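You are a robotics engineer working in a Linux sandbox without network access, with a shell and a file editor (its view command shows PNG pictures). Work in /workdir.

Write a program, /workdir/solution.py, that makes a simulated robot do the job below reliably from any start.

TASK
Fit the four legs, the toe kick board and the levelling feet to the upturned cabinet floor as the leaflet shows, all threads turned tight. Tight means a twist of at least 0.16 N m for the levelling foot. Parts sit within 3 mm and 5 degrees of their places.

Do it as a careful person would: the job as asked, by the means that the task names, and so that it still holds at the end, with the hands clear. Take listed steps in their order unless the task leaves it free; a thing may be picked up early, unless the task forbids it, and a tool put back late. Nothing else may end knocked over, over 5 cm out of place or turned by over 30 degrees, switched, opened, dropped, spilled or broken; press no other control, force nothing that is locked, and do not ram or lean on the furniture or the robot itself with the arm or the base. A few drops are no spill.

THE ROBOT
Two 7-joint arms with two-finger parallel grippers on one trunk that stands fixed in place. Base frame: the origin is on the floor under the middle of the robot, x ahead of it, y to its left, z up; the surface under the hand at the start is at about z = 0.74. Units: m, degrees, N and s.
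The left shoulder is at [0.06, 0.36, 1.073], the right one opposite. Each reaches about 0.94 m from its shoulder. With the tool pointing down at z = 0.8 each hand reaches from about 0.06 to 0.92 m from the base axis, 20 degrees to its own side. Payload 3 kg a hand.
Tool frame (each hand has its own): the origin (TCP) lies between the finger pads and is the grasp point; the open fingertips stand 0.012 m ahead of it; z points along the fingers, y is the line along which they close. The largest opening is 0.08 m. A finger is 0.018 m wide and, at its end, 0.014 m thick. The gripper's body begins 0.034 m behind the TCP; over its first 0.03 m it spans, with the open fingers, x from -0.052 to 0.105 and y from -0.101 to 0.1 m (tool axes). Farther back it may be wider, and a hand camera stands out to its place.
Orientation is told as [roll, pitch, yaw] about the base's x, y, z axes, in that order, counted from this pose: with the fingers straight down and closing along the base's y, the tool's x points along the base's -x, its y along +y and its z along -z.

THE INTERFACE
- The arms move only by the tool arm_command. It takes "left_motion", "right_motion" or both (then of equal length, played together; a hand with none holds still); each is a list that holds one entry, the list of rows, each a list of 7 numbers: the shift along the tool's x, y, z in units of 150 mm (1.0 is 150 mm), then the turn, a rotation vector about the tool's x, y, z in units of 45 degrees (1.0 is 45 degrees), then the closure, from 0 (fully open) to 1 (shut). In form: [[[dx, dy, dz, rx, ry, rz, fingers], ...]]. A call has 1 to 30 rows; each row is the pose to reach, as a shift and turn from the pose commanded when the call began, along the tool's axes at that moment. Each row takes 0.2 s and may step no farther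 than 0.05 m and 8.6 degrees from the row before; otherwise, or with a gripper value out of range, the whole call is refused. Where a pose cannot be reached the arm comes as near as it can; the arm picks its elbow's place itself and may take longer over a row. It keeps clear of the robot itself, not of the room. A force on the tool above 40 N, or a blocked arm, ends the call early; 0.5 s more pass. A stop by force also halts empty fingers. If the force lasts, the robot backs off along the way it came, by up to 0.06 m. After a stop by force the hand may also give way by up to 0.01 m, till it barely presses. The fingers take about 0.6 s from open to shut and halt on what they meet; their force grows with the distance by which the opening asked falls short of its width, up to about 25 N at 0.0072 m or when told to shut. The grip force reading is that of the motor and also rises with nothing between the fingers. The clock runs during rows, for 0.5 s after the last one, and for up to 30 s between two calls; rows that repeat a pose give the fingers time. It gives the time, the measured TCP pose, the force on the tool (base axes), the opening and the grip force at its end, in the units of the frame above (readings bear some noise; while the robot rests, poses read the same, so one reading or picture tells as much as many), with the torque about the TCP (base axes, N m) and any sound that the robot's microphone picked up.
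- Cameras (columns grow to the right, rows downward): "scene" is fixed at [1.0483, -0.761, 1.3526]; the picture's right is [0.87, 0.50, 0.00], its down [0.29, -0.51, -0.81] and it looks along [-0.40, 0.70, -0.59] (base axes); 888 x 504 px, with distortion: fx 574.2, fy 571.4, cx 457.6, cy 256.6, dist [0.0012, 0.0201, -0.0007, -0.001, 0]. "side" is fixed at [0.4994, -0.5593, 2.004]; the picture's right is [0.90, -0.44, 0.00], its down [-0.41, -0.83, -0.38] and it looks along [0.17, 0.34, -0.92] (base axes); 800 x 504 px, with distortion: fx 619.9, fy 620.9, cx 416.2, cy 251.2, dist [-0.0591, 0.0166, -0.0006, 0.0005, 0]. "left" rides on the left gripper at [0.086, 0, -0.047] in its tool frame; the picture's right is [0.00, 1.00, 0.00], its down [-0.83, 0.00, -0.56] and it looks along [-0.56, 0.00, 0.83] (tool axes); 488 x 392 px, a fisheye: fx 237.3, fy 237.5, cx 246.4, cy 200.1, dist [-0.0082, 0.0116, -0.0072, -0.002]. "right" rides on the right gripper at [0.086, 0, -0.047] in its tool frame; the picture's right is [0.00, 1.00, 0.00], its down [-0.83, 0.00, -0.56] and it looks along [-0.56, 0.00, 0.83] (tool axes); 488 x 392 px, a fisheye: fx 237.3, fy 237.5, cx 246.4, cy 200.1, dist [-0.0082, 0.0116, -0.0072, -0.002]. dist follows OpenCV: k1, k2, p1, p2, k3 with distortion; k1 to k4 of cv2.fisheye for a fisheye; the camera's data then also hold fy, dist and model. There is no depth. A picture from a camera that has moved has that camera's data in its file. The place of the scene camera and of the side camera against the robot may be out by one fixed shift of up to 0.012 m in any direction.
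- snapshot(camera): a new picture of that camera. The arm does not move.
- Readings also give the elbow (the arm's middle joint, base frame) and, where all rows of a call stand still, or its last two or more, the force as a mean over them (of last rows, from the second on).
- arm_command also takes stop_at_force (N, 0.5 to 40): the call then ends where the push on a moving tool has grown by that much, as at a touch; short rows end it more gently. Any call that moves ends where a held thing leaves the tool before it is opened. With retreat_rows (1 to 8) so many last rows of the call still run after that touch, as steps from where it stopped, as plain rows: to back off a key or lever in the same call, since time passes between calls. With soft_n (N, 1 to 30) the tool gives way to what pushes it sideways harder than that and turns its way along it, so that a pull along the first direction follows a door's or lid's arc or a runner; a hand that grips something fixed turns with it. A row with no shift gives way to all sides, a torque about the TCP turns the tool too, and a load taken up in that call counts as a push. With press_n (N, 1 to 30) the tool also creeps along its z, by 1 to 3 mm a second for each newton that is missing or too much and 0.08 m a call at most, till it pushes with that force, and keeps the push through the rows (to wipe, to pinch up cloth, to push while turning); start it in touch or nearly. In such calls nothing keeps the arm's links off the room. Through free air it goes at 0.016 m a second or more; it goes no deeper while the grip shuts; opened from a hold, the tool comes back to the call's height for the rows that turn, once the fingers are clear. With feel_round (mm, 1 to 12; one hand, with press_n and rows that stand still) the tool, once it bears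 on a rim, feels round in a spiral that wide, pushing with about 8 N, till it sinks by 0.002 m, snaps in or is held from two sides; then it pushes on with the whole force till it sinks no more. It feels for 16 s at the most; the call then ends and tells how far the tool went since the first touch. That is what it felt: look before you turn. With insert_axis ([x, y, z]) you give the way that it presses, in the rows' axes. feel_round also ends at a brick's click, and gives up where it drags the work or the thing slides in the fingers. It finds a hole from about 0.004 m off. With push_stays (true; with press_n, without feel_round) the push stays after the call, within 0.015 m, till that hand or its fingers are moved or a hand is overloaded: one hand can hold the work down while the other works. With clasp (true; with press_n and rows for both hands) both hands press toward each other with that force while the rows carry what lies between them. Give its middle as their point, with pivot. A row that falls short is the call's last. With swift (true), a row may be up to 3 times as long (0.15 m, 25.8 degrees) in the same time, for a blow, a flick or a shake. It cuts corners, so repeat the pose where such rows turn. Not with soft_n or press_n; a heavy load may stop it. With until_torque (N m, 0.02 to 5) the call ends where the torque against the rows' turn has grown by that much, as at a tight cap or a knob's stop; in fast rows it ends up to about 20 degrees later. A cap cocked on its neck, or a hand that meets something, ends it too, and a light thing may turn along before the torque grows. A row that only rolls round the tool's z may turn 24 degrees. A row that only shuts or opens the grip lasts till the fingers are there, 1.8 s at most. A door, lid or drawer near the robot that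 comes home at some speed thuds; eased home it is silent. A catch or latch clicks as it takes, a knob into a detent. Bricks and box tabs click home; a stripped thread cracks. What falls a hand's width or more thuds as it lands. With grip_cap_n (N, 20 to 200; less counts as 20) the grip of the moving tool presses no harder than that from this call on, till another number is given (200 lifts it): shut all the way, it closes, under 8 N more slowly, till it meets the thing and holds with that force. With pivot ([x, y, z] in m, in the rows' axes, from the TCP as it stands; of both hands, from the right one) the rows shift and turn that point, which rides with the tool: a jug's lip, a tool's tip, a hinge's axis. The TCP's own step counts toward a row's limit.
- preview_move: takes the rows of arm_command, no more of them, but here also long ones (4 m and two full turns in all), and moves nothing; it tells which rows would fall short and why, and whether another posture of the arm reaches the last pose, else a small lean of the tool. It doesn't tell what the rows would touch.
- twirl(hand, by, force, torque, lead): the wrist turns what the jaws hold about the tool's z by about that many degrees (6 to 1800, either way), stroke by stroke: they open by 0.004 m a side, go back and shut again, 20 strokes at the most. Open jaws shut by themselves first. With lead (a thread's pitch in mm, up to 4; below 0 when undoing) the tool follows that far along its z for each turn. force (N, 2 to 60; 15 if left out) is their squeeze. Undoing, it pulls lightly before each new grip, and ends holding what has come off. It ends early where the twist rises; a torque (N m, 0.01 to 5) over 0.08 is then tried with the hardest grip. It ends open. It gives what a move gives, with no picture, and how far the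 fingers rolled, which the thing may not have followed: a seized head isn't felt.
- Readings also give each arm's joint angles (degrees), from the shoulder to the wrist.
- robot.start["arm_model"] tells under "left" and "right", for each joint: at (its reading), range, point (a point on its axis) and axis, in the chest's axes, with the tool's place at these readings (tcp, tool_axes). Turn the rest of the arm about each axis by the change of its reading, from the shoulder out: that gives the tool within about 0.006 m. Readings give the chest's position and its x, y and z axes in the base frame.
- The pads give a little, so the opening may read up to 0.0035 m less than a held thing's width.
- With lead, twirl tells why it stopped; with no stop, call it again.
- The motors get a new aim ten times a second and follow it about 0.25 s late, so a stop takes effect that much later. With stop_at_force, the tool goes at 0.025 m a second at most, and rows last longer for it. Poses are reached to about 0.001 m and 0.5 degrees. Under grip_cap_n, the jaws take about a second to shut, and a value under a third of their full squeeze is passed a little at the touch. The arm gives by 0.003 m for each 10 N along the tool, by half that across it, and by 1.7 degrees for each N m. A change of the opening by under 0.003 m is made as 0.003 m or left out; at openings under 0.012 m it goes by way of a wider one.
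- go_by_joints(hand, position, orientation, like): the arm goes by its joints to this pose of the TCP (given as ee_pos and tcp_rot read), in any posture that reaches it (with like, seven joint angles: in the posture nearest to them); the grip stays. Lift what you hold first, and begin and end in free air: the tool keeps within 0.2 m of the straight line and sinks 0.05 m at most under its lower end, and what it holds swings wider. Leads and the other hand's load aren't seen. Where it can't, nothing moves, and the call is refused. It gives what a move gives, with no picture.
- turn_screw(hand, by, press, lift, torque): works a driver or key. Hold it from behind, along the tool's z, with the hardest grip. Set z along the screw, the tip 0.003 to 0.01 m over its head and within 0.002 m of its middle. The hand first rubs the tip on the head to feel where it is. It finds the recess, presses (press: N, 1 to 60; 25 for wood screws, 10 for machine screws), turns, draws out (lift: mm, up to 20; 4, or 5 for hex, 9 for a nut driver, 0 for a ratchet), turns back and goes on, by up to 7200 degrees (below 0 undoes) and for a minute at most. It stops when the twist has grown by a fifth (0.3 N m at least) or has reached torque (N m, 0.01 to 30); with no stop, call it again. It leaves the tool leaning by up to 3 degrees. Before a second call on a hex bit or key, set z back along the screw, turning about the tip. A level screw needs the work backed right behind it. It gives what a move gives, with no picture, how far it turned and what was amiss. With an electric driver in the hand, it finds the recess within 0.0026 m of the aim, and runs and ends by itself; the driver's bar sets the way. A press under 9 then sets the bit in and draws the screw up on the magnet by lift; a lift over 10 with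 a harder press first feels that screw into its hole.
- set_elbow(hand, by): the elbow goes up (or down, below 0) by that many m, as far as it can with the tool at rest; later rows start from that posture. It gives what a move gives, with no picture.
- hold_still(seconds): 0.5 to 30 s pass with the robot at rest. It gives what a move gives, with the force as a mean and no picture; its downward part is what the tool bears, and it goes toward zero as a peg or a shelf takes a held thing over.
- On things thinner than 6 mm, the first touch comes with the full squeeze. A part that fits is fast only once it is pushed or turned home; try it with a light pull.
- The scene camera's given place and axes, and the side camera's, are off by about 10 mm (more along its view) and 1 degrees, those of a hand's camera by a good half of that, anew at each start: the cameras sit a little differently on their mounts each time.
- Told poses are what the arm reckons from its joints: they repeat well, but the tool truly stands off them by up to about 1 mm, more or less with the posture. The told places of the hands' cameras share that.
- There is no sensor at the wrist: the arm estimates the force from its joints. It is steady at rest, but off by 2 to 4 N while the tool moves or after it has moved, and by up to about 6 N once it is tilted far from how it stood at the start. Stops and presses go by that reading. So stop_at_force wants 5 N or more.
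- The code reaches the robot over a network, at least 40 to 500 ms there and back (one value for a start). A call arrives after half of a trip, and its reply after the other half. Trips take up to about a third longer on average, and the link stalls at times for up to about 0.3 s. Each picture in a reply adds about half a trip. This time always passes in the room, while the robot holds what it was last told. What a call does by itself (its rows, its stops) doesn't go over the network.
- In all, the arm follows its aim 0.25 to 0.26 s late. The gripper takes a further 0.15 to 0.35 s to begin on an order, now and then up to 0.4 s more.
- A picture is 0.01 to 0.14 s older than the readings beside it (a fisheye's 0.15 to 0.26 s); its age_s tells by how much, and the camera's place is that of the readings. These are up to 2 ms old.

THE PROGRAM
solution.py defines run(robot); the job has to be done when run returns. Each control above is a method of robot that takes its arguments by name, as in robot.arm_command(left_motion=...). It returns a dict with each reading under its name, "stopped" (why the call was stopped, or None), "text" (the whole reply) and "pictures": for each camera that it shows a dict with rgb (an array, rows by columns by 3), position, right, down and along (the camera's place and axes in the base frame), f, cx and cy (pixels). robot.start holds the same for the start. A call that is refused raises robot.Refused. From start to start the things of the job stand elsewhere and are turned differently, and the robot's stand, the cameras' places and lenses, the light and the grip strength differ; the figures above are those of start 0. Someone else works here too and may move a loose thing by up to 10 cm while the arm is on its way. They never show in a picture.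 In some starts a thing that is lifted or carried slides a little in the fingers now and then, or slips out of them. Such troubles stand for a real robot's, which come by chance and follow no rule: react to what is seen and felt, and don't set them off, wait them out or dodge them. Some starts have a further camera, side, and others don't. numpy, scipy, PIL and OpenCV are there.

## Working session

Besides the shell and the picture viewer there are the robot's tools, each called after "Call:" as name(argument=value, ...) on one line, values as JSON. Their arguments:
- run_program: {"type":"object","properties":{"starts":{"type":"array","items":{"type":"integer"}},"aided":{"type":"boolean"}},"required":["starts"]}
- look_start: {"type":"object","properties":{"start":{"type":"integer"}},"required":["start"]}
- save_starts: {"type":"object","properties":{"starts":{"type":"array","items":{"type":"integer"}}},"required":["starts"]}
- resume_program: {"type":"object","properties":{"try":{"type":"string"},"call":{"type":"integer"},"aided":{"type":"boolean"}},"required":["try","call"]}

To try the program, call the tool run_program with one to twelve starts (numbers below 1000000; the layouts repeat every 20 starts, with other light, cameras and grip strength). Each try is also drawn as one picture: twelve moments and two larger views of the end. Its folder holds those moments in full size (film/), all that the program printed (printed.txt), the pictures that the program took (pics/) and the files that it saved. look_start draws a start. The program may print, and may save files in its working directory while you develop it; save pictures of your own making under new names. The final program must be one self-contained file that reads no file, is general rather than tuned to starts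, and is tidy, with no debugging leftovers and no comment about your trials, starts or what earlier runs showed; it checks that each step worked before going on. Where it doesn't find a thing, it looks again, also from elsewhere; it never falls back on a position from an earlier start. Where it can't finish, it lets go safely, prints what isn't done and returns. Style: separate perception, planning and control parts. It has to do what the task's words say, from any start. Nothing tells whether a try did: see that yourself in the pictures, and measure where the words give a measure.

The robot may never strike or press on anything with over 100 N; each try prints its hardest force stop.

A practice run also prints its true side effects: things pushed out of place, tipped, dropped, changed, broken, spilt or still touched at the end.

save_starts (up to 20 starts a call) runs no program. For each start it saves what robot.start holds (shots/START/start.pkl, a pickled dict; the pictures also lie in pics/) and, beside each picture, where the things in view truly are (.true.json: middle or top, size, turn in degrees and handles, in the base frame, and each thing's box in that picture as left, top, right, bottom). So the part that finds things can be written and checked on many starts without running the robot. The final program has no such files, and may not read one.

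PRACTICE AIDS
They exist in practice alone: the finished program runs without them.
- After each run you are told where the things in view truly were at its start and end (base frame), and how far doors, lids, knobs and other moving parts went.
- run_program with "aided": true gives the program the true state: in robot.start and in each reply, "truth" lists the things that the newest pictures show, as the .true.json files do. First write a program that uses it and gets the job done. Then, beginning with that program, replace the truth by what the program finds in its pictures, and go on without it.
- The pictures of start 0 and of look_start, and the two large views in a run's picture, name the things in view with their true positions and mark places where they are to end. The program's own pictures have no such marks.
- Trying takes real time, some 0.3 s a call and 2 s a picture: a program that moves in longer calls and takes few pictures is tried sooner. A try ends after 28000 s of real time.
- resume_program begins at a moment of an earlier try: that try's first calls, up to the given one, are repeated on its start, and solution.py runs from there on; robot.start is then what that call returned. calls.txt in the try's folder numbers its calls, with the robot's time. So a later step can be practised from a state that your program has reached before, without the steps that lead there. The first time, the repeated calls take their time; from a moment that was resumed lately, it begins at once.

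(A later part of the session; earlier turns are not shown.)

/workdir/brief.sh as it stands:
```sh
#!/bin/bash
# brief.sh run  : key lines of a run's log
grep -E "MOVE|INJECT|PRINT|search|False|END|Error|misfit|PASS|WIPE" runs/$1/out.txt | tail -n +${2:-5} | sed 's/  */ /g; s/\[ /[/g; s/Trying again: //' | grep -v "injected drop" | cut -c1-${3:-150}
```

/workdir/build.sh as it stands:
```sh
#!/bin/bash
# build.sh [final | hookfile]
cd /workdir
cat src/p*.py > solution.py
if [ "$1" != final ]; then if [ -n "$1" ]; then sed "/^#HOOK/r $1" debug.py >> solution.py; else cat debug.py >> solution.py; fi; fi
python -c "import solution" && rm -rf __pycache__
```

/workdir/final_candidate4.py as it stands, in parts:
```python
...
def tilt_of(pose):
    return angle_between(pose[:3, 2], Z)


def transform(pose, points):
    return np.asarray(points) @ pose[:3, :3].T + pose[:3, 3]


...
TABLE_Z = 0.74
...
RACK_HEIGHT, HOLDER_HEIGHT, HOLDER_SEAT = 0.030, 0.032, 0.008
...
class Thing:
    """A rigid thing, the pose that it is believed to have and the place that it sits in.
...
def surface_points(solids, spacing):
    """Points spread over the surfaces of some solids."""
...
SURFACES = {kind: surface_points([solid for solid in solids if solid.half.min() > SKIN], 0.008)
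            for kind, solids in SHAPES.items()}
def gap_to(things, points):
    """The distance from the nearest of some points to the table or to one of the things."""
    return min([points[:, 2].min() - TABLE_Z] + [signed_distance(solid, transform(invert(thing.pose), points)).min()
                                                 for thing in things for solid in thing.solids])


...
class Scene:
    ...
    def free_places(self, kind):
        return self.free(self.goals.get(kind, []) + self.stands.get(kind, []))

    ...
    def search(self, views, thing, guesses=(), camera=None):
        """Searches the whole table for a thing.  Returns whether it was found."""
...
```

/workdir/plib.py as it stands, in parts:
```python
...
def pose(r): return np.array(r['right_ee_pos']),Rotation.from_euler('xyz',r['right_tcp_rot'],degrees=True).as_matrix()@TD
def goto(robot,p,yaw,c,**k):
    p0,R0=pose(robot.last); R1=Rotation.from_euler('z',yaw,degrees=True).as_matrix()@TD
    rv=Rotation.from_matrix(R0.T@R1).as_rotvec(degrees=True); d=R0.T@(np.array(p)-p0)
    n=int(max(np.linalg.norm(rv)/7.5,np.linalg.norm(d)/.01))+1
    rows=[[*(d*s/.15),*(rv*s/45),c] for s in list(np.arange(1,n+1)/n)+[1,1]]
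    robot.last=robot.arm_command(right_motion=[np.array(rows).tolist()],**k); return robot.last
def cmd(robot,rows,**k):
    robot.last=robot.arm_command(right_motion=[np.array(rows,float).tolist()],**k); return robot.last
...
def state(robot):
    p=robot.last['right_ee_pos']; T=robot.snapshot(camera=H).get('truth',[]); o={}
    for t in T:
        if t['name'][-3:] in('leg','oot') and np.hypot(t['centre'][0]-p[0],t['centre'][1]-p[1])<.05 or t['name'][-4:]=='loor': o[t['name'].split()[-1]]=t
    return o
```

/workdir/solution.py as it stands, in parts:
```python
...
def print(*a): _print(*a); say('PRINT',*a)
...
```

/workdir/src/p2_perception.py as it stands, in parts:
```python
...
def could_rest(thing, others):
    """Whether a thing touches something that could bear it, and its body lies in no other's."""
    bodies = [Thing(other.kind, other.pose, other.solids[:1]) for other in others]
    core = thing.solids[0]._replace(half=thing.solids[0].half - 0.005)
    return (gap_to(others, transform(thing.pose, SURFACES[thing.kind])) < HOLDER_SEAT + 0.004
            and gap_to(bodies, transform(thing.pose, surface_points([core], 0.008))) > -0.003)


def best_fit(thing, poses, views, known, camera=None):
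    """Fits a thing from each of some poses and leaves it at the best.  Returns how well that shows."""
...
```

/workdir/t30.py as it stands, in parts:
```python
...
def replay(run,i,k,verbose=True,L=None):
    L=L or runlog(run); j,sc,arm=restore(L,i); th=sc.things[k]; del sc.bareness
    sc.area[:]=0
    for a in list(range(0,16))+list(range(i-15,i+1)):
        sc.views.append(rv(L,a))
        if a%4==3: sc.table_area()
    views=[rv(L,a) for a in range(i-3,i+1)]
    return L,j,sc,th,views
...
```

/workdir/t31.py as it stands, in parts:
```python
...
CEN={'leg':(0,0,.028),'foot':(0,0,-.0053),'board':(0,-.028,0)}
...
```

```bash
cd /workdir && ./brief.sh 064_start157 1 190 | head -40
```

```text
 423.6 v3 search floor True q0.96/9 [697.7 -207.6 761.2] err[-0.3 1.4 1.2] y-89.6/-90 t0.2/0 [-0.5 1.2 -11.7]
 448.4 v7 search board True q0.87/20 [774. -451. 772.] err[-0. 2. -0.] y0.2/180 t120.8/59 
 448.4 MOVE call 19 board right cost 13.31 [775.8 -437.9 812.4] tilt 23 roll -65 -> [696.3 -740. 804.1] tilt 45 roll 76 table
 471.6 MOVE shut w 0.0324
 473.8 MOVE LAY [696.3 -740. 804.1] tilt 145
 509.9 v12 refit rack False q0.00/2 [760.4 104.3 770.1] y0.1 t0.0
 509.9 v12 search board True q0.89/20 [700.1 -741.1 774.7] err[1.1 1.9 0.7] y-90.4/-90 t90.0/90 
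 509.9 MOVE call 42 board right cost 5.19 [701.9 -846. 787.2] tilt 5 roll -7 -> [770.8 -648.1 785.9] tilt 5 roll 127 table
 532.2 MOVE shut w 0.0428
 534.4 MOVE LAY [770.8 -648.1 785.9] tilt 90
 571.7 v17 refit rack False q0.00/2 [760.4 104.3 770.1] y0.1 t0.0
 571.7 v17 search board True q0.92/20 [716.2 -735.5 774.8] err[1.2 2.5 0.8] y59.9/60 t90.2/90 
 571.7 MOVE call 67 board right cost 12.51 [764.7 -642.2 788.6] tilt 55 roll 105 -> [630.6 -809.6 787.6] tilt 40 roll -29 table
 583.0 v18 refit board False q0.14/2 [716.2 -735.5 774.8] err[63.2 -12.5 0.8] y59.9/60 t90.2/90
 583.0 PRINT the board is not where it was
 604.3 v22 refit rack False q0.00/2 [760.4 104.3 770.1] y0.1 t0.0
 604.3 v22 search board True q0.92/20 [653.5 -721.4 718.6] err[0.5 1.6 -55.4] y59.9/60 t89.6/90 
 604.3 MOVE call 79 DRAG board right [653.3 -721.2 764.4] [703.3 -721.2 764.4]
 641.8 v26 refit rack False q0.00/2 [760.4 104.3 770.1] y0.1 t0.0
 641.8 v26 search board True q0.87/20 [691.7 -717.4 774.7] err[0.7 1.6 0.7] y53.9/54 t90.4/90 
 641.8 MOVE call 94 board right cost 12.24 [752.1 -631.5 786.5] tilt 60 roll 74 -> [640. -845. 784.5] tilt 35 roll 12 table
 663.4 MOVE shut w 0.0428
 665.7 MOVE LAY [640. -845. 784.5] tilt 5
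 700.9 v31 refit rack False q0.00/2 [760.4 104.3 770.1] y0.1 t0.0
 700.9 v31 search board True q0.85/20 [632.7 -740.1 764.5] err[-0.3 1.9 -0.5] y-87.4/-87 t36.3/36 
 700.9 MOVE call 116 board right cost 2.82 [638.7 -739.6 803.7] tilt 27 roll 92 -> [813. -203.5 828. ] tilt 0 roll 34 floor
 720.4 MOVE shut w 0.0126
 777.4 misfit 0.23 [0.5 0.3 -0.8]
 777.4 misfit 0.23 [0.9 1.1 -0.6]
 777.4 misfit 0.14 [0. -0.8 -0.8]
 777.4 misfit 0.22 [-0.6 1.2 -1.3]
 796.1 misfit 0.21 [1.3 0.1 0.2]
 796.1 PRINT Not done, since test over: 4 x foot
 801.2 END cpu 49
```

```bash
cd /workdir; sed -n "$(grep -n '^def could_rest' src/p2_perception.py | cut -d: -f1),$(grep -n '^class Scene' src/p2_perception.py | cut -d: -f1)p" src/p2_perception.py | cut -c1-130; grep -n "^def " src/p2_perception.py | tr '\n' ' ' | cut -c1-1200
```

```text
def could_rest(thing, others):
    """Whether a thing touches something that could bear it, and its body lies in no other's."""
    bodies = [Thing(other.kind, other.pose, other.solids[:1]) for other in others]
    core = thing.solids[0]._replace(half=thing.solids[0].half - 0.005)
    return (gap_to(others, transform(thing.pose, SURFACES[thing.kind])) < HOLDER_SEAT + 0.004
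            and gap_to(bodies, transform(thing.pose, surface_points([core], 0.008))) > -0.003)


def best_fit(thing, poses, views, known, camera=None):
    """Fits a thing from each of some poses and leaves it at the best.  Returns how well that shows."""
    def attempt(pose):
        thing.pose = pose
        twists = leeway(thing) if thing.kind in STANDING_HEIGHT else freedoms(pose, [0.005] * 3, [6] * 3)
        return fit(views, known, thing, twists, WIDE_WINDOWS, camera) * could_rest(thing, known)
    return attempt(poses[0] if len(poses) == 1 else max(poses, key=attempt))


def turned_over(thing, pose):
    """The other poses in which a thing's body takes up the same space."""
    body = thing.solids[0]
    axes = {"leg": [Y], "foot": [Y], "board": [X, Y, Z], "rack": [Z], "floor": [Z], "holder": []}[thing.kind]
    return [pose @ shift(body.centre) @ turn(axis, 180) @ shift(-body.centre) for axis in axes]


def lying_around(thing, pose):
    """The poses in which a round part may lie on something level, about where it is in a given pose."""
    middle = SURFACES[thing.kind].mean(axis=0)
    return [upright(transform(pose, middle), heading) @ turn(X, LYING_TILT[thing.kind]) @ shift(-middle)
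            for heading in range(0, 360, 30) if thing.kind in LYING_TILT]


# ---- What is believed about the things on the table

SEEN, FOUND, WELL_SEEN, CLEARLY_SEEN = 0.5, 0.62, 0.7, 0.8  # shares of the expected edges that show
FEW_EDGES = 20
SPIN_DOUBT = 6  # degrees by which one picture may be wrong about the turn of a spigot
QUARTER_TURNS, ANY_TURN = range(0, 360, 90), range(0, 360, 30)


class Scene:
29:def told_pose(picture): 122:def entry_depths(solid, origin, rays): 138:def cast(things, origin, rays): 155:def outline(solid, eye, spacing): 196:def visible_edges(view, thing, scene): 218:def pad_edges(view): 229:def edges_in_view(view, points, tangents, across, inside, outside): 236:def measure_edges(view, edges, window): 280:def slide(direction, metres): 285:def swing(axis, point, degrees): 291:def freedoms(pose, metres, degrees): 298:def standing(kind, pose): 303:def leeway(thing): 312:def play_in_fingers(tool): 317:def moved(pose, twists, amounts): 326:def edge_motion(view, edges, twists): 334:def fit(views, scene, thing, twists, windows, camera=None): 384:def table_points(step): 390:def value_under(table_map, points): 417:def likely_poses(thing, views, known, area, count): 464:def could_rest(thing, others): 472:def best_fit(thing, poses, views, known, camera=None): 481:def turned_over(thing, pose): 488:def lying_around(thing, pose): 
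```

```bash
cd /workdir && python - <<'EOF'
p='src/p2_perception.py'; s=open(p).read()
old=s[s.index('def could_rest(thing, others):'):s.index('def best_fit(')]
new='''def could_rest(thing, others):
    """Whether a thing is above the table and touches something that could bear it, its body in no other's."""
    bodies = [Thing(other.kind, other.pose, other.solids[:1]) for other in others]
    core = thing.solids[0]._replace(half=thing.solids[0].half - 0.005)
    surface = transform(thing.pose, SURFACES[thing.kind])
    return (surface[:, 2].min() > TABLE_Z - 0.01 and gap_to(others, surface) < HOLDER_SEAT + 0.004
            and gap_to(bodies, transform(thing.pose, surface_points([core], 0.008))) > -0.003)


'''
s=s.replace(old,new); open(p,'w').write(s)
EOF
cat t30.py | head -30; cat t31.py | head -40; nproc
```

```text
# replay a failed search:  t30.py RUN last_view_index thing_index
from t20 import *
def replay(run,i,k,verbose=True,L=None):
    L=L or runlog(run); j,sc,arm=restore(L,i); th=sc.things[k]; del sc.bareness
    sc.area[:]=0
    for a in list(range(0,16))+list(range(i-15,i+1)):
        sc.views.append(rv(L,a))
        if a%4==3: sc.table_area()
    views=[rv(L,a) for a in range(i-3,i+1)]
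    return L,j,sc,th,views
if __name__=='__main__':
    run,i,k=sys.argv[1],int(sys.argv[2]),int(sys.argv[3])
    L,j,sc,th,views=replay(run,i,k)
    print([t for t in L[i]['truth'] if th.kind in t['name']][0].keys()); print([(t['centre'],t['yaw'],t['tilt']) for t in L[i]['truth'] if th.kind in t['name']])
    known=sc.known(th); trial=Thing(th.kind,None,th.solids)
    poses=likely_poses(trial,views,known,sc.table_area(),4)
    poses+=[o for p in poses for o in turned_over(th,p)]
    best=None
    for p in poses:
        trial.pose=p; q=fit(views,known,trial,freedoms(p,[.005]*3,[6]*3),WIDE_WINDOWS)
        bodies=[Thing(o.kind,o.pose,o.solids[:1]) for o in known]
        print(p[:3,3]*1e3,'->',trial.pose[:3,3]*1e3,f'y{yaw_of(trial.pose):.0f} t{tilt_of(trial.pose):.0f} q{q:.2f} gap {1e3*gap_to(known,transform(trial.pose,SURFACES[th.kind])):.1f} pen {1e3*gap_to(bodies,transform(trial.pose,surface_points(trial.solids[:1],.008))):.1f}')
        if best is None or q>best[0]: best=q,trial.pose
    trial.pose=best[1]
    ims=[draw(v,known+[trial],[trial],s=.8) for v in views]
    for v in views:
        e=Evidence(v,known,th.solids[0].colour,sc.table_area()).image
        ims.append(cv2.resize(cv2.cvtColor(np.uint8((e+1)*127),cv2.COLOR_GRAY2BGR),None,fx=.8,fy=.8))
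    mont.montage(ims,'pics/m.png',4,.9)
    for t in L[i]['truth']:
# benchmark of searches for fallen parts in all logs that carry truth
from t30 import *
import re,os,multiprocessing as mp
CEN={'leg':(0,0,.028),'foot':(0,0,-.0053),'board':(0,-.028,0)}
def cases():
    out=[]
    for f in sorted(glob.glob('runs/*/out.txt')):
        run=f.split('/')[1]
        if int(run[:3])<19 or not os.path.exists(f'runs/{run}/log.pkl'): continue
        txt=open(f).read(); ids=[]
        for blk in txt.split('FIND ')[1:]:
            m=re.findall(r'v(\d+) search (leg|foot|board) \w+ \S+ (.*)',blk)[:2]
            ids+=[(int(a),k) for a,k,r in m if int(a)>19 and 'err' in r]
        if ids: out.append((run,ids))
    return out
def work(c):
    run,ids=c; L=runlog(run); res=[]; seen=set()
    for i,kind in ids:
        if i>=len(L) or 'lost' not in L[i] or not L[i]['truth']: continue
        ks=[k for k in range(12) if KINDS[k]==kind and L[i]['lost'][k]]
        if not ks or L[i]['poses'][ks[0]] is None: continue
        key=(kind,str(sorted(str(np.round(t['centre'],2)) for t in L[i]['truth'] if kind in t['name'])))
        if key in seen: continue
        seen.add(key)
        _,j,sc,th,views=replay(run,i,ks[0],L=L)
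        others=[transform(t.pose,CEN[kind]) for t in sc.known(th) if t.kind==kind]
        T=[t for a in range(i-3,i+1) for t in L[a]['truth'] if kind in t['name'] and t['centre'][2]>.7 and all(np.linalg.norm(o-t['centre'])>.012 for o in others)]
        t0=time.process_time(); ok=sc.search(views,th,[p.pose() for p in sc.free_places(kind)]+[th.pose]); dt=time.process_time()-t0
        if ok and T:
            e=np.linalg.norm(transform(th.pose,CEN[kind])-T[-1]['centre']); tl=tilt_of(th.pose); dtl=min(abs(tl-T[-1]['tilt']),abs(180-tl-T[-1]['tilt']) if kind=='board' else 99)
            r='ok' if e<.006 and dtl<10 else 'WRONG'
        else: r='FALSE' if ok else ('miss' if T else 'none')
        res.append((run,i,ks[0],kind,r,dt,(T[-1]['centre'],T[-1]['tilt']) if T else None))
    return res
if __name__=='__main__':
    R=[]
    for c in cases():
        try: res=work(c)
        except Exception as e: print('ERR',c[0],repr(e)[:80]); continue
        R+=res
2
```

```bash
cd /workdir; timeout 570 python t31.py > t31_new.txt 2>&1; tail -12 t31_new.txt | cut -c1-200
```

```text
(no output)
```

```bash
cd /workdir; wc -c t31_new.txt; tail -8 t31.py; (nohup python t31.py > t31_new.txt 2>&1 &) ; sleep 1; echo started
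```

```text
0 t31_new.txt
    R=[]
    for c in cases():
        try: res=work(c)
        except Exception as e: print('ERR',c[0],repr(e)[:80]); continue
        R+=res
        for r in res:
            if r[4] not in('ok','none'): print(*r[:5],r[6],flush=True)
    print(dict(Counter((r[3],r[4]) for r in R)),'mean s',np.mean([r[5] for r in R]).round(1))
started
```

```bash
cd /workdir && cat plib.py > solution.py && cat >> solution.py <<'EOF'
def run(robot):
    robot.last=robot.hold_still(seconds=.5)
    p,_=pose(robot.last); goto(robot,[.70,-.25,.99],0,0)
    feet=[t['centre'] for t in robot.snapshot(camera=H)['truth'] if 'foot' in t['name']]
    for c in sorted(feet,key=lambda c:c[1])[:2]:
        goto(robot,[c[0],c[1],.92],0,.07); goto(robot,[c[0],c[1],.8668],0,.07)
        out=[]
        for i in range(5):
            r=cmd(robot,[[0,0,0,0,0,(i>0)*3/45,1]],grip_cap_n=20); o=state(robot); out.append('%d:%.2f'%(o['foot']['yaw']-o['leg']['yaw'],r['right_moment'][2]))
        print(c,' '.join(out)); cmd(robot,[[0,0,0,0,0,0,.07]]); goto(robot,[c[0],c[1],.92],0,.07)
EOF
echo ok
```

```text
ok
```

Call:
resume_program(try="061_start155", call=486, aided=true)

```text
start 155: the program crashed; ended at 885 s after 2 calls; force stops 0; side effects: none; picture: runs/065_start155/film.png
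truly, at the start (base frame, m): cabinet floor middle [0.767, -0.201, 0.76], turned -114.0 degrees; cabinet leg middle [0.655, 0.135, 0.798], turned -90.0 degrees; cabinet leg middle [0.725, 0.135, 0.798], turned -90.0 degrees; cabinet leg middle [0.795, 0.135, 0.798], turned -90.0 degrees; cabinet leg middle [0.865, 0.135, 0.798], turned -90.0 degrees; toe kick board middle [0.76, -0.473, 0.794], turned 180.0 degrees; levelling foot middle [0.655, 0.065, 0.765], turned -90.0 degrees; levelling foot middle [0.725, 0.065, 0.765], turned -90.0 degrees; levelling foot middle [0.795, 0.065, 0.765], turned -90.0 degrees; levelling foot middle [0.865, 0.065, 0.765], turned -90.0 degrees
truly, at the end (base frame, m): cabinet floor middle [0.702, -0.219, 0.76], turned -93.0 degrees; cabinet leg middle [0.773, -0.328, 0.808], turned -95.0 degrees; cabinet leg middle [0.623, -0.321, 0.808], turned -95.0 degrees; cabinet leg middle [0.632, -0.111, 0.808], turned -95.0 degrees; cabinet leg middle [0.782, -0.118, 0.808], turned -95.0 degrees; toe kick board middle [0.79, -0.223, 0.804], turned -93.0 degrees; levelling foot middle [0.623, -0.321, 0.848], turned -100.0 degrees; levelling foot middle [0.773, -0.328, 0.848], turned -90.0 degrees; levelling foot middle [0.632, -0.111, 0.848], turned -154.0 degrees; levelling foot middle [0.782, -0.118, 0.848], turned -95.0 degrees
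Traceback (most recent call last):
  File "solution.py", line 35, in run
    p,_=pose(robot.last); goto(robot,[.70,-.25,.99],0,0)
                          ~~~~^^^^^^^^^^^^^^^^^^^^^^^^^^
  File "solution.py", line 18, in goto
    robot.last=robot.arm_command(right_motion=[np.array(rows).tolist()],**k); return robot.last
               ~~~~~~~~~~~~~~~~~^^^^^^^^^^^^^^^^^^^^^^^^^^^^^^^^^^^^^^^^^^^^
Refused: the rows must be a list of 1 to 30 entries
```

Call:
resume_program(try="061_start153", call=484, aided=true)

```text
start 153: the program crashed; ended at 1096 s after 2 calls; force stops 0; side effects: none; picture: runs/066_start153/film.png
truly, at the start (base frame, m): cabinet floor middle [0.74, -0.196, 0.76], turned -93.0 degrees; cabinet leg middle [0.655, 0.135, 0.798], turned -90.0 degrees; cabinet leg middle [0.725, 0.135, 0.798], turned -90.0 degrees; cabinet leg middle [0.795, 0.135, 0.798], turned -90.0 degrees; cabinet leg middle [0.865, 0.135, 0.798], turned -90.0 degrees; toe kick board middle [0.76, -0.473, 0.794], turned 180.0 degrees; levelling foot middle [0.655, 0.065, 0.765], turned -90.0 degrees; levelling foot middle [0.725, 0.065, 0.765], turned -90.0 degrees; levelling foot middle [0.795, 0.065, 0.765], turned -90.0 degrees; levelling foot middle [0.865, 0.065, 0.765], turned -90.0 degrees
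truly, at the end (base frame, m): cabinet floor middle [0.694, -0.213, 0.76], turned -92.0 degrees; cabinet leg middle [0.766, -0.321, 0.808], turned -92.0 degrees; cabinet leg middle [0.616, -0.316, 0.808], turned -94.0 degrees; cabinet leg middle [0.623, -0.106, 0.808], turned -94.0 degrees; cabinet leg middle [0.773, -0.111, 0.808], turned -94.0 degrees; toe kick board middle [0.782, -0.216, 0.804], turned -92.0 degrees; levelling foot middle [0.616, -0.316, 0.848], turned -114.0 degrees; levelling foot middle [0.766, -0.321, 0.848], turned -122.0 degrees; levelling foot middle [0.623, -0.106, 0.848], turned -124.0 degrees; levelling foot middle [0.773, -0.111, 0.848], turned -124.0 degrees
Traceback (most recent call last):
  File "solution.py", line 35, in run
    p,_=pose(robot.last); goto(robot,[.70,-.25,.99],0,0)
                          ~~~~^^^^^^^^^^^^^^^^^^^^^^^^^^
  File "solution.py", line 18, in goto
    robot.last=robot.arm_command(right_motion=[np.array(rows).tolist()],**k); return robot.last
               ~~~~~~~~~~~~~~~~~^^^^^^^^^^^^^^^^^^^^^^^^^^^^^^^^^^^^^^^^^^^^
Refused: the rows must be a list of 1 to 30 entries
```

```bash
cd /workdir && sed -i 's|np.linalg.norm(d)/.01))+1|np.linalg.norm(d)/.02))+1|' plib.py solution.py && grep -n "linalg.norm(d)/" solution.py | cut -c1-120
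```

```text
16:    n=int(max(np.linalg.norm(rv)/7.5,np.linalg.norm(d)/.02))+1
```

Call:
resume_program(try="061_start155", call=486, aided=true)

```text
start 155: the program ran to its end; ended at 913 s after 31 calls; force stops 0; side effects: none; picture: runs/067_start155/film.png
truly, at the start (base frame, m): cabinet floor middle [0.767, -0.201, 0.76], turned -114.0 degrees; cabinet leg middle [0.655, 0.135, 0.798], turned -90.0 degrees; cabinet leg middle [0.725, 0.135, 0.798], turned -90.0 degrees; cabinet leg middle [0.795, 0.135, 0.798], turned -90.0 degrees; cabinet leg middle [0.865, 0.135, 0.798], turned -90.0 degrees; toe kick board middle [0.76, -0.473, 0.794], turned 180.0 degrees; levelling foot middle [0.655, 0.065, 0.765], turned -90.0 degrees; levelling foot middle [0.725, 0.065, 0.765], turned -90.0 degrees; levelling foot middle [0.795, 0.065, 0.765], turned -90.0 degrees; levelling foot middle [0.865, 0.065, 0.765], turned -90.0 degrees
truly, at the end (base frame, m): cabinet floor middle [0.702, -0.219, 0.76], turned -93.0 degrees; cabinet leg middle [0.773, -0.328, 0.808], turned -95.0 degrees; cabinet leg middle [0.623, -0.321, 0.808], turned -95.0 degrees; cabinet leg middle [0.632, -0.111, 0.808], turned -95.0 degrees; cabinet leg middle [0.782, -0.118, 0.808], turned -95.0 degrees; toe kick board middle [0.79, -0.223, 0.804], turned -93.0 degrees; levelling foot middle [0.623, -0.321, 0.848], turned -100.0 degrees; levelling foot middle [0.773, -0.328, 0.848], turned -90.0 degrees; levelling foot middle [0.632, -0.111, 0.848], turned -154.0 degrees; levelling foot middle [0.782, -0.118, 0.848], turned -95.0 degrees
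[0.773, -0.328, 0.848] 5:0.16 4:0.61 4:0.52 4:0.57 5:0.69
[0.623, -0.321, 0.848] -6:0.00 -6:0.51 -5:0.62 -5:0.62 -5:0.56
```

Call:
resume_program(try="061_start153", call=484, aided=true)

```text
start 153: the program ran to its end; ended at 1138 s after 31 calls; force stops 0; side effects: none; picture: runs/068_start153/film.png
truly, at the start (base frame, m): cabinet floor middle [0.74, -0.196, 0.76], turned -93.0 degrees; cabinet leg middle [0.655, 0.135, 0.798], turned -90.0 degrees; cabinet leg middle [0.725, 0.135, 0.798], turned -90.0 degrees; cabinet leg middle [0.795, 0.135, 0.798], turned -90.0 degrees; cabinet leg middle [0.865, 0.135, 0.798], turned -90.0 degrees; toe kick board middle [0.76, -0.473, 0.794], turned 180.0 degrees; levelling foot middle [0.655, 0.065, 0.765], turned -90.0 degrees; levelling foot middle [0.725, 0.065, 0.765], turned -90.0 degrees; levelling foot middle [0.795, 0.065, 0.765], turned -90.0 degrees; levelling foot middle [0.865, 0.065, 0.765], turned -90.0 degrees
truly, at the end (base frame, m): cabinet floor middle [0.694, -0.213, 0.76], turned -92.0 degrees; cabinet leg middle [0.766, -0.321, 0.808], turned -94.0 degrees; cabinet leg middle [0.616, -0.316, 0.808], turned -94.0 degrees; cabinet leg middle [0.623, -0.106, 0.808], turned -94.0 degrees; cabinet leg middle [0.773, -0.111, 0.808], turned -94.0 degrees; toe kick board middle [0.782, -0.217, 0.804], turned -92.0 degrees; levelling foot middle [0.616, -0.316, 0.848], turned -114.0 degrees; levelling foot middle [0.766, -0.321, 0.848], turned -125.0 degrees; levelling foot middle [0.623, -0.106, 0.848], turned -124.0 degrees; levelling foot middle [0.773, -0.111, 0.848], turned -124.0 degrees
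[0.766, -0.321, 0.848] -30:0.00 -30:0.36 -30:0.33 -30:0.41 -31:0.52
[0.616, -0.316, 0.848] -20:-0.06 -20:0.50 -20:0.58 -20:0.45 -20:0.37
```

```bash
cd /workdir; for i in $(seq 56); do pgrep -f t31.py >/dev/null || break; sleep 10; done; pgrep -f t31.py; cat t31_new.txt | cut -c1-220
```

```text
037_start5 97 10 foot WRONG ([0.742, -0.021, 0.758], 180)
037_start7 114 8 foot WRONG ([0.777, -0.242, 0.776], 180)
{('leg', 'ok'): 44, ('board', 'ok'): 68, ('foot', 'ok'): 45, ('leg', 'none'): 1, ('foot', 'none'): 2, ('foot', 'WRONG'): 2} mean s 5.0
```

```bash
cd /workdir && cat > t37.py <<'EOF'
from t31 import *
for run,i,k in(('037_start5',97,10),('037_start7',114,8)):
    L,j,sc,th,views=replay(run,i,k)
    ok=sc.search(views,th,[p.pose() for p in sc.free_places('foot')]+[th.pose])
    print(run,ok,transform(th.pose,CEN['foot'])*1e3,round(tilt_of(th.pose)),[(t['centre'],t['tilt']) for t in L[i]['truth'] if 'foot' in t['name'] and t['tilt']>20])
EOF
python t37.py; SRC=src_bak8 python t37.py; grep -A4 "v97 search foot" runs/037_start5/out.txt | sed 's/  */ /g' | cut -c1-170;  grep -A4 "v114 search foot" runs/037_start7/out.txt | sed 's/  */ /g' | cut -c1-170
```

```text
037_start5 True [738.73 -22.4  758.92] 157 [([0.742, -0.021, 0.758], 180)]
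037_start7 True [ 783.21 -243.27  755.74] 29 [([0.777, -0.242, 0.776], 180)]
037_start5 True [738.73 -22.4  758.92] 157 [([0.742, -0.021, 0.758], 180)]
037_start7 True [ 783.21 -243.27  755.74] 29 [([0.777, -0.242, 0.776], 180)]
 613.0 v97 search foot True q0.81/25 [739.4 -22.3 759. ] err[-2.6 -1.3 1. ] y-38.0/-145 t160.3/180 
 635.5 v101 search foot True q0.90/16 [742.4 -20.5 759.1] err[0.4 0.5 1.1] y24.4/-145 t178.3/180 
 647.2 MOVE call 315 foot left cost 1.19 [742.7 -20.5 759.8] tilt 0 roll -1 -> [680.1 280. 759.7] tilt 0 roll -23 table
 652.3 v102 refit foot True q0.76/1 [743.5 -22.2 759.6] err[ 1.5 -1.2 1.6] y19.8/-145 t178.7/180
 657.3 319 arm_command {'stop_at_force': 10} [0.7435, -0.0221, 0.7864] F [-1.1, 1.0, 2.9] w 0.0799 []
 881.7 v114 search foot True q0.80/25 [ 783.3 -243.2 755.7] err[ 6.3 -1.2 -20.3] y67.0/-52 t29.0/180 
 906.0 v118 search foot True q0.84/16 [ 777.7 -243.9 776.6] err[ 0.7 -1.9 0.6] y85.3/-52 t179.3/180 
 906.0 MOVE call 384 board right cost 0.16 [ 814.3 -205.9 828.6] tilt 1 roll 33 -> [ 759.7 -500.6 818.3] tilt 0 roll -34 holder
 918.1 v119 refit floor True q0.85/1 [ 698. -203.7 760.7] err[-0. -1.7 0.7] y-90.5/-90 t0.1/0
 918.1 v119 refit board True q0.95/1 [ 785.5 -205.1 806.1] err[-0.5 -1.1 2.1] y-90.5/-90 t0.5/0
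```

```bash
cd /workdir && ./build.sh final && python - <<'EOF'
import ast,re,collections
src=open('solution.py').read(); t=ast.parse(src)
words=collections.Counter(re.findall(r'[A-Za-z_]\w*',src))
names=set()
for n in ast.walk(t):
    if isinstance(n,(ast.FunctionDef,ast.ClassDef)): names.add(n.name)
    if isinstance(n,ast.Name) and isinstance(n.ctx,ast.Store): names.add(n.id)
    if isinstance(n,ast.Attribute) and isinstance(n.ctx,ast.Store): names.add(n.attr)
    if isinstance(n,ast.arg): names.add(n.arg)
    if isinstance(n,ast.alias): names.add(n.asname or n.name)
print('used once:',[n for n in names if words[n]<2])
print('long lines',[i+1 for i,l in enumerate(src.split('\n')) if len(l)>120], len(src.split('\n')))
print([l for l in src.split('\n') if re.search(r'open\(|start \d|trial \d|run \d|pickle|truth|harness',l)])
EOF
cp solution.py final_candidate5.py; diff final_candidate4.py solution.py | grep -c '^[<>]'
```

```text
used once: ['run']
long lines [] 2051
[]
24
```

Call:
run_program(starts=[161,162,163,164,165,166,167,168,169,170])

```text
start 161: the program ran to its end; ended at 1048 s after 484 calls; force stops 0; side effects: none; picture: runs/069_start161/film.png
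truly, at the start (base frame, m): cabinet floor middle [0.788, -0.225, 0.76], turned -88.0 degrees; cabinet leg middle [0.655, 0.135, 0.798], turned -90.0 degrees; cabinet leg middle [0.725, 0.135, 0.798], turned -90.0 degrees; cabinet leg middle [0.795, 0.135, 0.798], turned -90.0 degrees; cabinet leg middle [0.865, 0.135, 0.798], turned -90.0 degrees; toe kick board middle [0.76, -0.473, 0.794], turned 180.0 degrees; levelling foot middle [0.655, 0.065, 0.765], turned -90.0 degrees; levelling foot middle [0.725, 0.065, 0.765], turned -90.0 degrees; levelling foot middle [0.795, 0.065, 0.765], turned -90.0 degrees; levelling foot middle [0.865, 0.065, 0.765], turned -90.0 degrees
truly, at the end (base frame, m): cabinet floor middle [0.701, -0.219, 0.76], turned -92.0 degrees; cabinet leg middle [0.623, -0.322, 0.808], turned -94.0 degrees; cabinet leg middle [0.773, -0.327, 0.808], turned -94.0 degrees; cabinet leg middle [0.63, -0.112, 0.808], turned 86.0 degrees; cabinet leg middle [0.78, -0.117, 0.808], turned -94.0 degrees; toe kick board middle [0.789, -0.223, 0.804], turned -92.0 degrees; levelling foot middle [0.773, -0.327, 0.848], turned -124.0 degrees; levelling foot middle [0.623, -0.322, 0.848], turned -124.0 degrees; levelling foot middle [0.63, -0.112, 0.848], turned -159.0 degrees; levelling foot middle [0.78, -0.117, 0.848], turned -95.0 degrees
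Trying again: the leg left the fingers

start 162: the program ran to its end; ended at 908 s after 461 calls; force stops 0; side effects: none; picture: runs/069_start162/film.png
truly, at the start (base frame, m): cabinet floor middle [0.752, -0.207, 0.76], turned -85.0 degrees; cabinet leg middle [0.655, 0.135, 0.798], turned -90.0 degrees; cabinet leg middle [0.725, 0.135, 0.798], turned -90.0 degrees; cabinet leg middle [0.795, 0.135, 0.798], turned -90.0 degrees; cabinet leg middle [0.865, 0.135, 0.798], turned -90.0 degrees; toe kick board middle [0.76, -0.473, 0.794], turned 180.0 degrees; levelling foot middle [0.655, 0.065, 0.765], turned -90.0 degrees; levelling foot middle [0.725, 0.065, 0.765], turned -90.0 degrees; levelling foot middle [0.795, 0.065, 0.765], turned -90.0 degrees; levelling foot middle [0.865, 0.065, 0.765], turned -90.0 degrees
truly, at the end (base frame, m): cabinet floor middle [0.702, -0.218, 0.76], turned -91.0 degrees; cabinet leg middle [0.626, -0.323, 0.808], turned 177.0 degrees; cabinet leg middle [0.777, -0.324, 0.808], turned -92.0 degrees; cabinet leg middle [0.628, -0.113, 0.808], turned -93.0 degrees; cabinet leg middle [0.778, -0.114, 0.808], turned -93.0 degrees; toe kick board middle [0.79, -0.219, 0.804], turned -90.0 degrees; levelling foot middle [0.626, -0.323, 0.848], turned -158.0 degrees; levelling foot middle [0.777, -0.324, 0.848], turned -121.0 degrees; levelling foot middle [0.628, -0.113, 0.848], turned -93.0 degrees; levelling foot middle [0.778, -0.114, 0.848], turned -89.0 degrees
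Trying again: the leg left the fingers

start 163: the program ran to its end; ended at 942 s after 446 calls; force stops 0; side effects: none; picture: runs/069_start163/film.png
truly, at the start (base frame, m): cabinet floor middle [0.764, -0.153, 0.76], turned -103.0 degrees; cabinet leg middle [0.655, 0.135, 0.798], turned -90.0 degrees; cabinet leg middle [0.725, 0.135, 0.798], turned -90.0 degrees; cabinet leg middle [0.795, 0.135, 0.798], turned -90.0 degrees; cabinet leg middle [0.865, 0.135, 0.798], turned -90.0 degrees; toe kick board middle [0.76, -0.473, 0.794], turned 180.0 degrees; levelling foot middle [0.655, 0.065, 0.765], turned -90.0 degrees; levelling foot middle [0.725, 0.065, 0.765], turned -90.0 degrees; levelling foot middle [0.795, 0.065, 0.765], turned -90.0 degrees; levelling foot middle [0.865, 0.065, 0.765], turned -90.0 degrees
truly, at the end (base frame, m): cabinet floor middle [0.696, -0.203, 0.76], turned -92.0 degrees; cabinet leg middle [0.618, -0.305, 0.808], turned -93.0 degrees; cabinet leg middle [0.768, -0.31, 0.808], turned -93.0 degrees; cabinet leg middle [0.624, -0.095, 0.808], turned -94.0 degrees; cabinet leg middle [0.774, -0.1, 0.808], turned -93.0 degrees; toe kick board middle [0.783, -0.205, 0.804], turned -92.0 degrees; levelling foot middle [0.768, -0.31, 0.848], turned -93.0 degrees; levelling foot middle [0.618, -0.305, 0.848], turned -92.0 degrees; levelling foot middle [0.624, -0.095, 0.848], turned -124.0 degrees; levelling foot middle [0.774, -0.1, 0.848], turned -93.0 degrees

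start 164: the program ran to its end; ended at 830 s after 430 calls; force stops 0; side effects: none; picture: runs/069_start164/film.png
truly, at the start (base frame, m): cabinet floor middle [0.819, -0.199, 0.76], turned -79.0 degrees; cabinet leg middle [0.655, 0.135, 0.798], turned -90.0 degrees; cabinet leg middle [0.725, 0.135, 0.798], turned -90.0 degrees; cabinet leg middle [0.795, 0.135, 0.798], turned -90.0 degrees; cabinet leg middle [0.865, 0.135, 0.798], turned -90.0 degrees; toe kick board middle [0.76, -0.473, 0.794], turned 180.0 degrees; levelling foot middle [0.655, 0.065, 0.765], turned -90.0 degrees; levelling foot middle [0.725, 0.065, 0.765], turned -90.0 degrees; levelling foot middle [0.795, 0.065, 0.765], turned -90.0 degrees; levelling foot middle [0.865, 0.065, 0.765], turned -90.0 degrees
truly, at the end (base frame, m): cabinet floor middle [0.699, -0.207, 0.76], turned -90.0 degrees; cabinet leg middle [0.775, -0.312, 0.808], turned -90.0 degrees; cabinet leg middle [0.624, -0.313, 0.808], turned -92.0 degrees; cabinet leg middle [0.623, -0.103, 0.808], turned -92.0 degrees; cabinet leg middle [0.773, -0.102, 0.808], turned -92.0 degrees; toe kick board middle [0.786, -0.207, 0.804], turned -89.0 degrees; levelling foot middle [0.624, -0.313, 0.848], turned -121.0 degrees; levelling foot middle [0.775, -0.312, 0.848], turned -119.0 degrees; levelling foot middle [0.623, -0.103, 0.848], turned -122.0 degrees; levelling foot middle [0.773, -0.102, 0.848], turned -122.0 degrees

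start 165: the program ran to its end; ended at 822 s after 436 calls; force stops 0; side effects: none; picture: runs/069_start165/film.png
truly, at the start (base frame, m): cabinet floor middle [0.728, -0.186, 0.76], turned -84.0 degrees; cabinet leg middle [0.655, 0.135, 0.798], turned -90.0 degrees; cabinet leg middle [0.725, 0.135, 0.798], turned -90.0 degrees; cabinet leg middle [0.795, 0.135, 0.798], turned -90.0 degrees; cabinet leg middle [0.865, 0.135, 0.798], turned -90.0 degrees; toe kick board middle [0.76, -0.473, 0.794], turned 180.0 degrees; levelling foot middle [0.655, 0.065, 0.765], turned -90.0 degrees; levelling foot middle [0.725, 0.065, 0.765], turned -90.0 degrees; levelling foot middle [0.795, 0.065, 0.765], turned -90.0 degrees; levelling foot middle [0.865, 0.065, 0.765], turned -90.0 degrees
truly, at the end (base frame, m): cabinet floor middle [0.697, -0.204, 0.76], turned -90.0 degrees; cabinet leg middle [0.772, -0.308, 0.808], turned -90.0 degrees; cabinet leg middle [0.622, -0.309, 0.808], turned -92.0 degrees; cabinet leg middle [0.621, -0.099, 0.808], turned -90.0 degrees; cabinet leg middle [0.771, -0.099, 0.808], turned -92.0 degrees; toe kick board middle [0.784, -0.203, 0.804], turned -90.0 degrees; levelling foot middle [0.622, -0.309, 0.848], turned -122.0 degrees; levelling foot middle [0.772, -0.308, 0.848], turned -121.0 degrees; levelling foot middle [0.621, -0.099, 0.848], turned -119.0 degrees; levelling foot middle [0.771, -0.099, 0.848], turned -111.0 degrees

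start 166: the program ran to its end; ended at 915 s after 437 calls; force stops 0; side effects: none; picture: runs/069_start166/film.png
truly, at the start (base frame, m): cabinet floor middle [0.746, -0.178, 0.76], turned -87.0 degrees; cabinet leg middle [0.655, 0.135, 0.798], turned -90.0 degrees; cabinet leg middle [0.725, 0.135, 0.798], turned -90.0 degrees; cabinet leg middle [0.795, 0.135, 0.798], turned -90.0 degrees; cabinet leg middle [0.865, 0.135, 0.798], turned -90.0 degrees; toe kick board middle [0.76, -0.472, 0.794], turned -180.0 degrees; levelling foot middle [0.655, 0.065, 0.765], turned -90.0 degrees; levelling foot middle [0.725, 0.065, 0.765], turned -90.0 degrees; levelling foot middle [0.795, 0.065, 0.765], turned -90.0 degrees; levelling foot middle [0.865, 0.065, 0.765], turned -90.0 degrees
truly, at the end (base frame, m): cabinet floor middle [0.699, -0.207, 0.76], turned -90.0 degrees; cabinet leg middle [0.625, -0.313, 0.808], turned -92.0 degrees; cabinet leg middle [0.775, -0.312, 0.808], turned -92.0 degrees; cabinet leg middle [0.624, -0.103, 0.808], turned -91.0 degrees; cabinet leg middle [0.774, -0.102, 0.808], turned -92.0 degrees; toe kick board middle [0.787, -0.207, 0.804], turned -90.0 degrees; levelling foot middle [0.625, -0.313, 0.848], turned -122.0 degrees; levelling foot middle [0.775, -0.312, 0.848], turned -120.0 degrees; levelling foot middle [0.624, -0.103, 0.848], turned -152.0 degrees; levelling foot middle [0.774, -0.102, 0.848], turned -89.0 degrees

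start 167: the program ran to its end; ended at 964 s after 467 calls; force stops 0; side effects: none; picture: runs/069_start167/film.png
truly, at the start (base frame, m): cabinet floor middle [0.768, -0.173, 0.76], turned -87.0 degrees; cabinet leg middle [0.655, 0.135, 0.798], turned -90.0 degrees; cabinet leg middle [0.725, 0.135, 0.798], turned -90.0 degrees; cabinet leg middle [0.795, 0.135, 0.798], turned -90.0 degrees; cabinet leg middle [0.865, 0.135, 0.798], turned -90.0 degrees; toe kick board middle [0.76, -0.472, 0.794], turned -180.0 degrees; levelling foot middle [0.655, 0.065, 0.765], turned -90.0 degrees; levelling foot middle [0.725, 0.065, 0.765], turned -90.0 degrees; levelling foot middle [0.795, 0.065, 0.765], turned -90.0 degrees; levelling foot middle [0.865, 0.065, 0.765], turned -90.0 degrees
truly, at the end (base frame, m): cabinet floor middle [0.696, -0.204, 0.76], turned -91.0 degrees; cabinet leg middle [0.77, -0.31, 0.808], turned -93.0 degrees; cabinet leg middle [0.62, -0.308, 0.808], turned -92.0 degrees; cabinet leg middle [0.623, -0.098, 0.808], turned -93.0 degrees; cabinet leg middle [0.773, -0.1, 0.808], turned -93.0 degrees; toe kick board middle [0.784, -0.205, 0.804], turned -91.0 degrees; levelling foot middle [0.77, -0.31, 0.848], turned -123.0 degrees; levelling foot middle [0.62, -0.308, 0.848], turned -119.0 degrees; levelling foot middle [0.623, -0.098, 0.848], turned -151.0 degrees; levelling foot middle [0.773, -0.1, 0.848], turned -93.0 degrees

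start 168: the program ran to its end; ended at 1113 s after 488 calls; force stops 1, the hardest at 48 N; side effects: none; picture: runs/069_start168/film.png
truly, at the start (base frame, m): cabinet floor middle [0.813, -0.205, 0.76], turned -101.0 degrees; cabinet leg middle [0.655, 0.135, 0.798], turned -90.0 degrees; cabinet leg middle [0.725, 0.135, 0.798], turned -90.0 degrees; cabinet leg middle [0.795, 0.135, 0.798], turned -90.0 degrees; cabinet leg middle [0.865, 0.135, 0.798], turned -90.0 degrees; toe kick board middle [0.76, -0.473, 0.794], turned 180.0 degrees; levelling foot middle [0.655, 0.065, 0.765], turned -90.0 degrees; levelling foot middle [0.725, 0.065, 0.765], turned -90.0 degrees; levelling foot middle [0.795, 0.065, 0.765], turned -90.0 degrees; levelling foot middle [0.865, 0.065, 0.765], turned -90.0 degrees
truly, at the end (base frame, m): cabinet floor middle [0.701, -0.209, 0.76], turned -92.0 degrees; cabinet leg middle [0.622, -0.311, 0.808], turned -91.0 degrees; cabinet leg middle [0.772, -0.317, 0.808], turned -92.0 degrees; cabinet leg middle [0.695, -0.175, 0.777], turned 140.0 degrees; cabinet leg middle [0.779, -0.108, 0.808], turned -93.0 degrees; toe kick board middle [0.788, -0.213, 0.804], turned -92.0 degrees; levelling foot middle [0.622, -0.311, 0.86], turned -121.0 degrees; levelling foot middle [0.772, -0.317, 0.86], turned -92.0 degrees; levelling foot middle [0.656, -0.207, 0.782], turned 130.0 degrees; levelling foot middle [0.776, -0.028, 0.758], turned -47.0 degrees
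Trying again: the foot left the fingers
Trying again: the right arm was stopped: stopped in row 10 (right hand): the force on the tool passed its limit at 48 N (the readings are from after the stop); the commanded pose is now the measured one
Trying another way: the foot does not lie in the fingers as it should
Trying another way: the foot left the fingers
Trying again: the foot is not where it was
Trying again: the foot is not where it was
Trying again: the foot is not where it was
Trying again: the foot is not where it was
Trying again: the foot does not lie in the fingers as it should
Trying another way: the foot does not lie in the fingers as it should
Trying another way: there is no way to put the part down as it is held
Not done, since a foot is not to be found: 4 x foot

start 169: the program ran to its end; ended at 887 s after 446 calls; force stops 1, the hardest at 40 N; side effects: none; picture: runs/069_start169/film.png
truly, at the start (base frame, m): cabinet floor middle [0.751, -0.239, 0.76], turned -76.0 degrees; cabinet leg middle [0.655, 0.135, 0.798], turned -90.0 degrees; cabinet leg middle [0.725, 0.135, 0.798], turned -90.0 degrees; cabinet leg middle [0.795, 0.135, 0.798], turned -90.0 degrees; cabinet leg middle [0.865, 0.135, 0.798], turned -90.0 degrees; toe kick board middle [0.76, -0.473, 0.794], turned 180.0 degrees; levelling foot middle [0.655, 0.065, 0.765], turned -90.0 degrees; levelling foot middle [0.725, 0.065, 0.765], turned -90.0 degrees; levelling foot middle [0.795, 0.065, 0.765], turned -90.0 degrees; levelling foot middle [0.865, 0.065, 0.765], turned -90.0 degrees
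truly, at the end (base frame, m): cabinet floor middle [0.7, -0.216, 0.76], turned -90.0 degrees; cabinet leg middle [0.775, -0.32, 0.808], turned -91.0 degrees; cabinet leg middle [0.625, -0.321, 0.808], turned -90.0 degrees; cabinet leg middle [0.625, -0.111, 0.808], turned -92.0 degrees; cabinet leg middle [0.775, -0.11, 0.808], turned -92.0 degrees; toe kick board middle [0.788, -0.215, 0.804], turned -90.0 degrees; levelling foot middle [0.625, -0.321, 0.848], turned -91.0 degrees; levelling foot middle [0.775, -0.32, 0.848], turned -90.0 degrees; levelling foot middle [0.625, -0.111, 0.848], turned -121.0 degrees; levelling foot middle [0.775, -0.11, 0.848], turned -92.0 degrees
Trying again: the right arm was stopped: stopped in row 3 (right hand): the force on the tool passed its limit at 40 N (the readings are from after the stop); the commanded pose is now the measured one

start 170: the program ran to its end; ended at 910 s after 441 calls; force stops 0; side effects: none; picture: runs/069_start170/film.png
truly, at the start (base frame, m): cabinet floor middle [0.786, -0.174, 0.76], turned -63.0 degrees; cabinet leg middle [0.655, 0.135, 0.798], turned -90.0 degrees; cabinet leg middle [0.725, 0.135, 0.798], turned -90.0 degrees; cabinet leg middle [0.795, 0.135, 0.798], turned -90.0 degrees; cabinet leg middle [0.865, 0.135, 0.798], turned -90.0 degrees; toe kick board middle [0.76, -0.472, 0.794], turned -180.0 degrees; levelling foot middle [0.655, 0.065, 0.765], turned -90.0 degrees; levelling foot middle [0.725, 0.065, 0.765], turned -90.0 degrees; levelling foot middle [0.795, 0.065, 0.765], turned -90.0 degrees; levelling foot middle [0.865, 0.065, 0.765], turned -90.0 degrees
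truly, at the end (base frame, m): cabinet floor middle [0.699, -0.209, 0.76], turned -90.0 degrees; cabinet leg middle [0.625, -0.314, 0.808], turned -92.0 degrees; cabinet leg middle [0.775, -0.314, 0.808], turned -90.0 degrees; cabinet leg middle [0.624, -0.104, 0.808], turned -92.0 degrees; cabinet leg middle [0.774, -0.104, 0.808], turned -92.0 degrees; toe kick board middle [0.787, -0.209, 0.804], turned -90.0 degrees; levelling foot middle [0.625, -0.314, 0.848], turned -122.0 degrees; levelling foot middle [0.775, -0.314, 0.848], turned -120.0 degrees; levelling foot middle [0.624, -0.104, 0.848], turned -122.0 degrees; levelling foot middle [0.774, -0.104, 0.848], turned -92.0 degrees
```

```bash
cd /workdir; cat plib.py > solution.py && cat >> solution.py <<'EOF'
def run(robot):
    robot.last=robot.hold_still(seconds=.5)
    p,_=pose(robot.last); goto(robot,[.70,-.25,.99],0,0)
    feet=[t['centre'] for t in robot.snapshot(camera=H)['truth'] if 'foot' in t['name']]
    for c in sorted(feet,key=lambda c:c[1]):
        goto(robot,[c[0],c[1],.92],0,.07); goto(robot,[c[0],c[1],.8668],0,.07)
        out=[]
        for i in range(5):
            r=cmd(robot,[[0,0,0,0,0,(i>0)*3/45,1]],grip_cap_n=20); o=state(robot); out.append('%d:%.2f'%(o['foot']['yaw']-o['leg']['yaw'],r['right_moment'][2]))
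        print(c,' '.join(out)); cmd(robot,[[0,0,0,0,0,0,.07]]); goto(robot,[c[0],c[1],.92],0,.07)
EOF
python - <<'EOF'
for s,a in((168,225),(169,0)):
    calls=[l.split() for l in open(f'/workdir/runs/069_start{s}/calls.txt')]
    print(s,[int(c[0]) for c in calls if c[0].isdigit() and c[3]=='preview_move'])
    if a: print(' '.join(f"{c[0]}{ {'arm_command':'a','snapshot':'S','preview_move':'P'}.get(c[3],c[3])}@{float(c[1]):.0f}" for c in calls if c[0].isdigit() and a<=int(c[0])<a+110))
EOF
```

```text
168 [38, 48, 59, 80, 102, 124, 155, 187, 209, 231, 251, 272, 304, 325, 346, 367, 379]
225a@457 226S@458 227a@459 228a@461 229S@461 230a@465 231P@466 232a@471 233S@471 234a@473 235a@476 236a@478 237a@480 238S@480 239a@486 240S@486 241a@488 242S@489 243a@490 244a@492 245a@493 246a@494 247S@494 248a@496 249a@498 250S@498 251P@499 252a@502 253S@503 254a@504 255a@508 256a@509 257a@512 258S@512 259a@516 260a@518 261a@519 262a@521 263a@526 264a@531 265S@531 266a@535 267S@535 268a@538 269S@538 270a@543 271S@543 272P@553 273a@557 274S@558 275a@559 276a@562 277a@564 278a@566 279S@566 280a@570 281S@570 282hold_still@572 283a@578 284a@580 285a@581 286a@583 287a@588 288S@588 289a@592 290S@592 291a@595 292S@595 293a@600 294S@600 295a@608 296a@612 297S@612 298a@616 299S@616 300a@619 301S@619 302a@624 303S@624 304P@630 305a@634 306a@638 307S@638 308a@641 309S@642 310a@646 311S@646 312a@648 313S@649 314a@654 315S@654 316a@662 317a@666 318S@666 319a@670 320S@670 321a@673 322S@673 323a@678 324S@678 325P@684 326a@688 327a@692 328S@692 329a@695 330S@695 331a@699 332S@700 333a@702 334S@703
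169 [38, 48, 69, 91, 112, 143, 182, 203, 225, 246]
```

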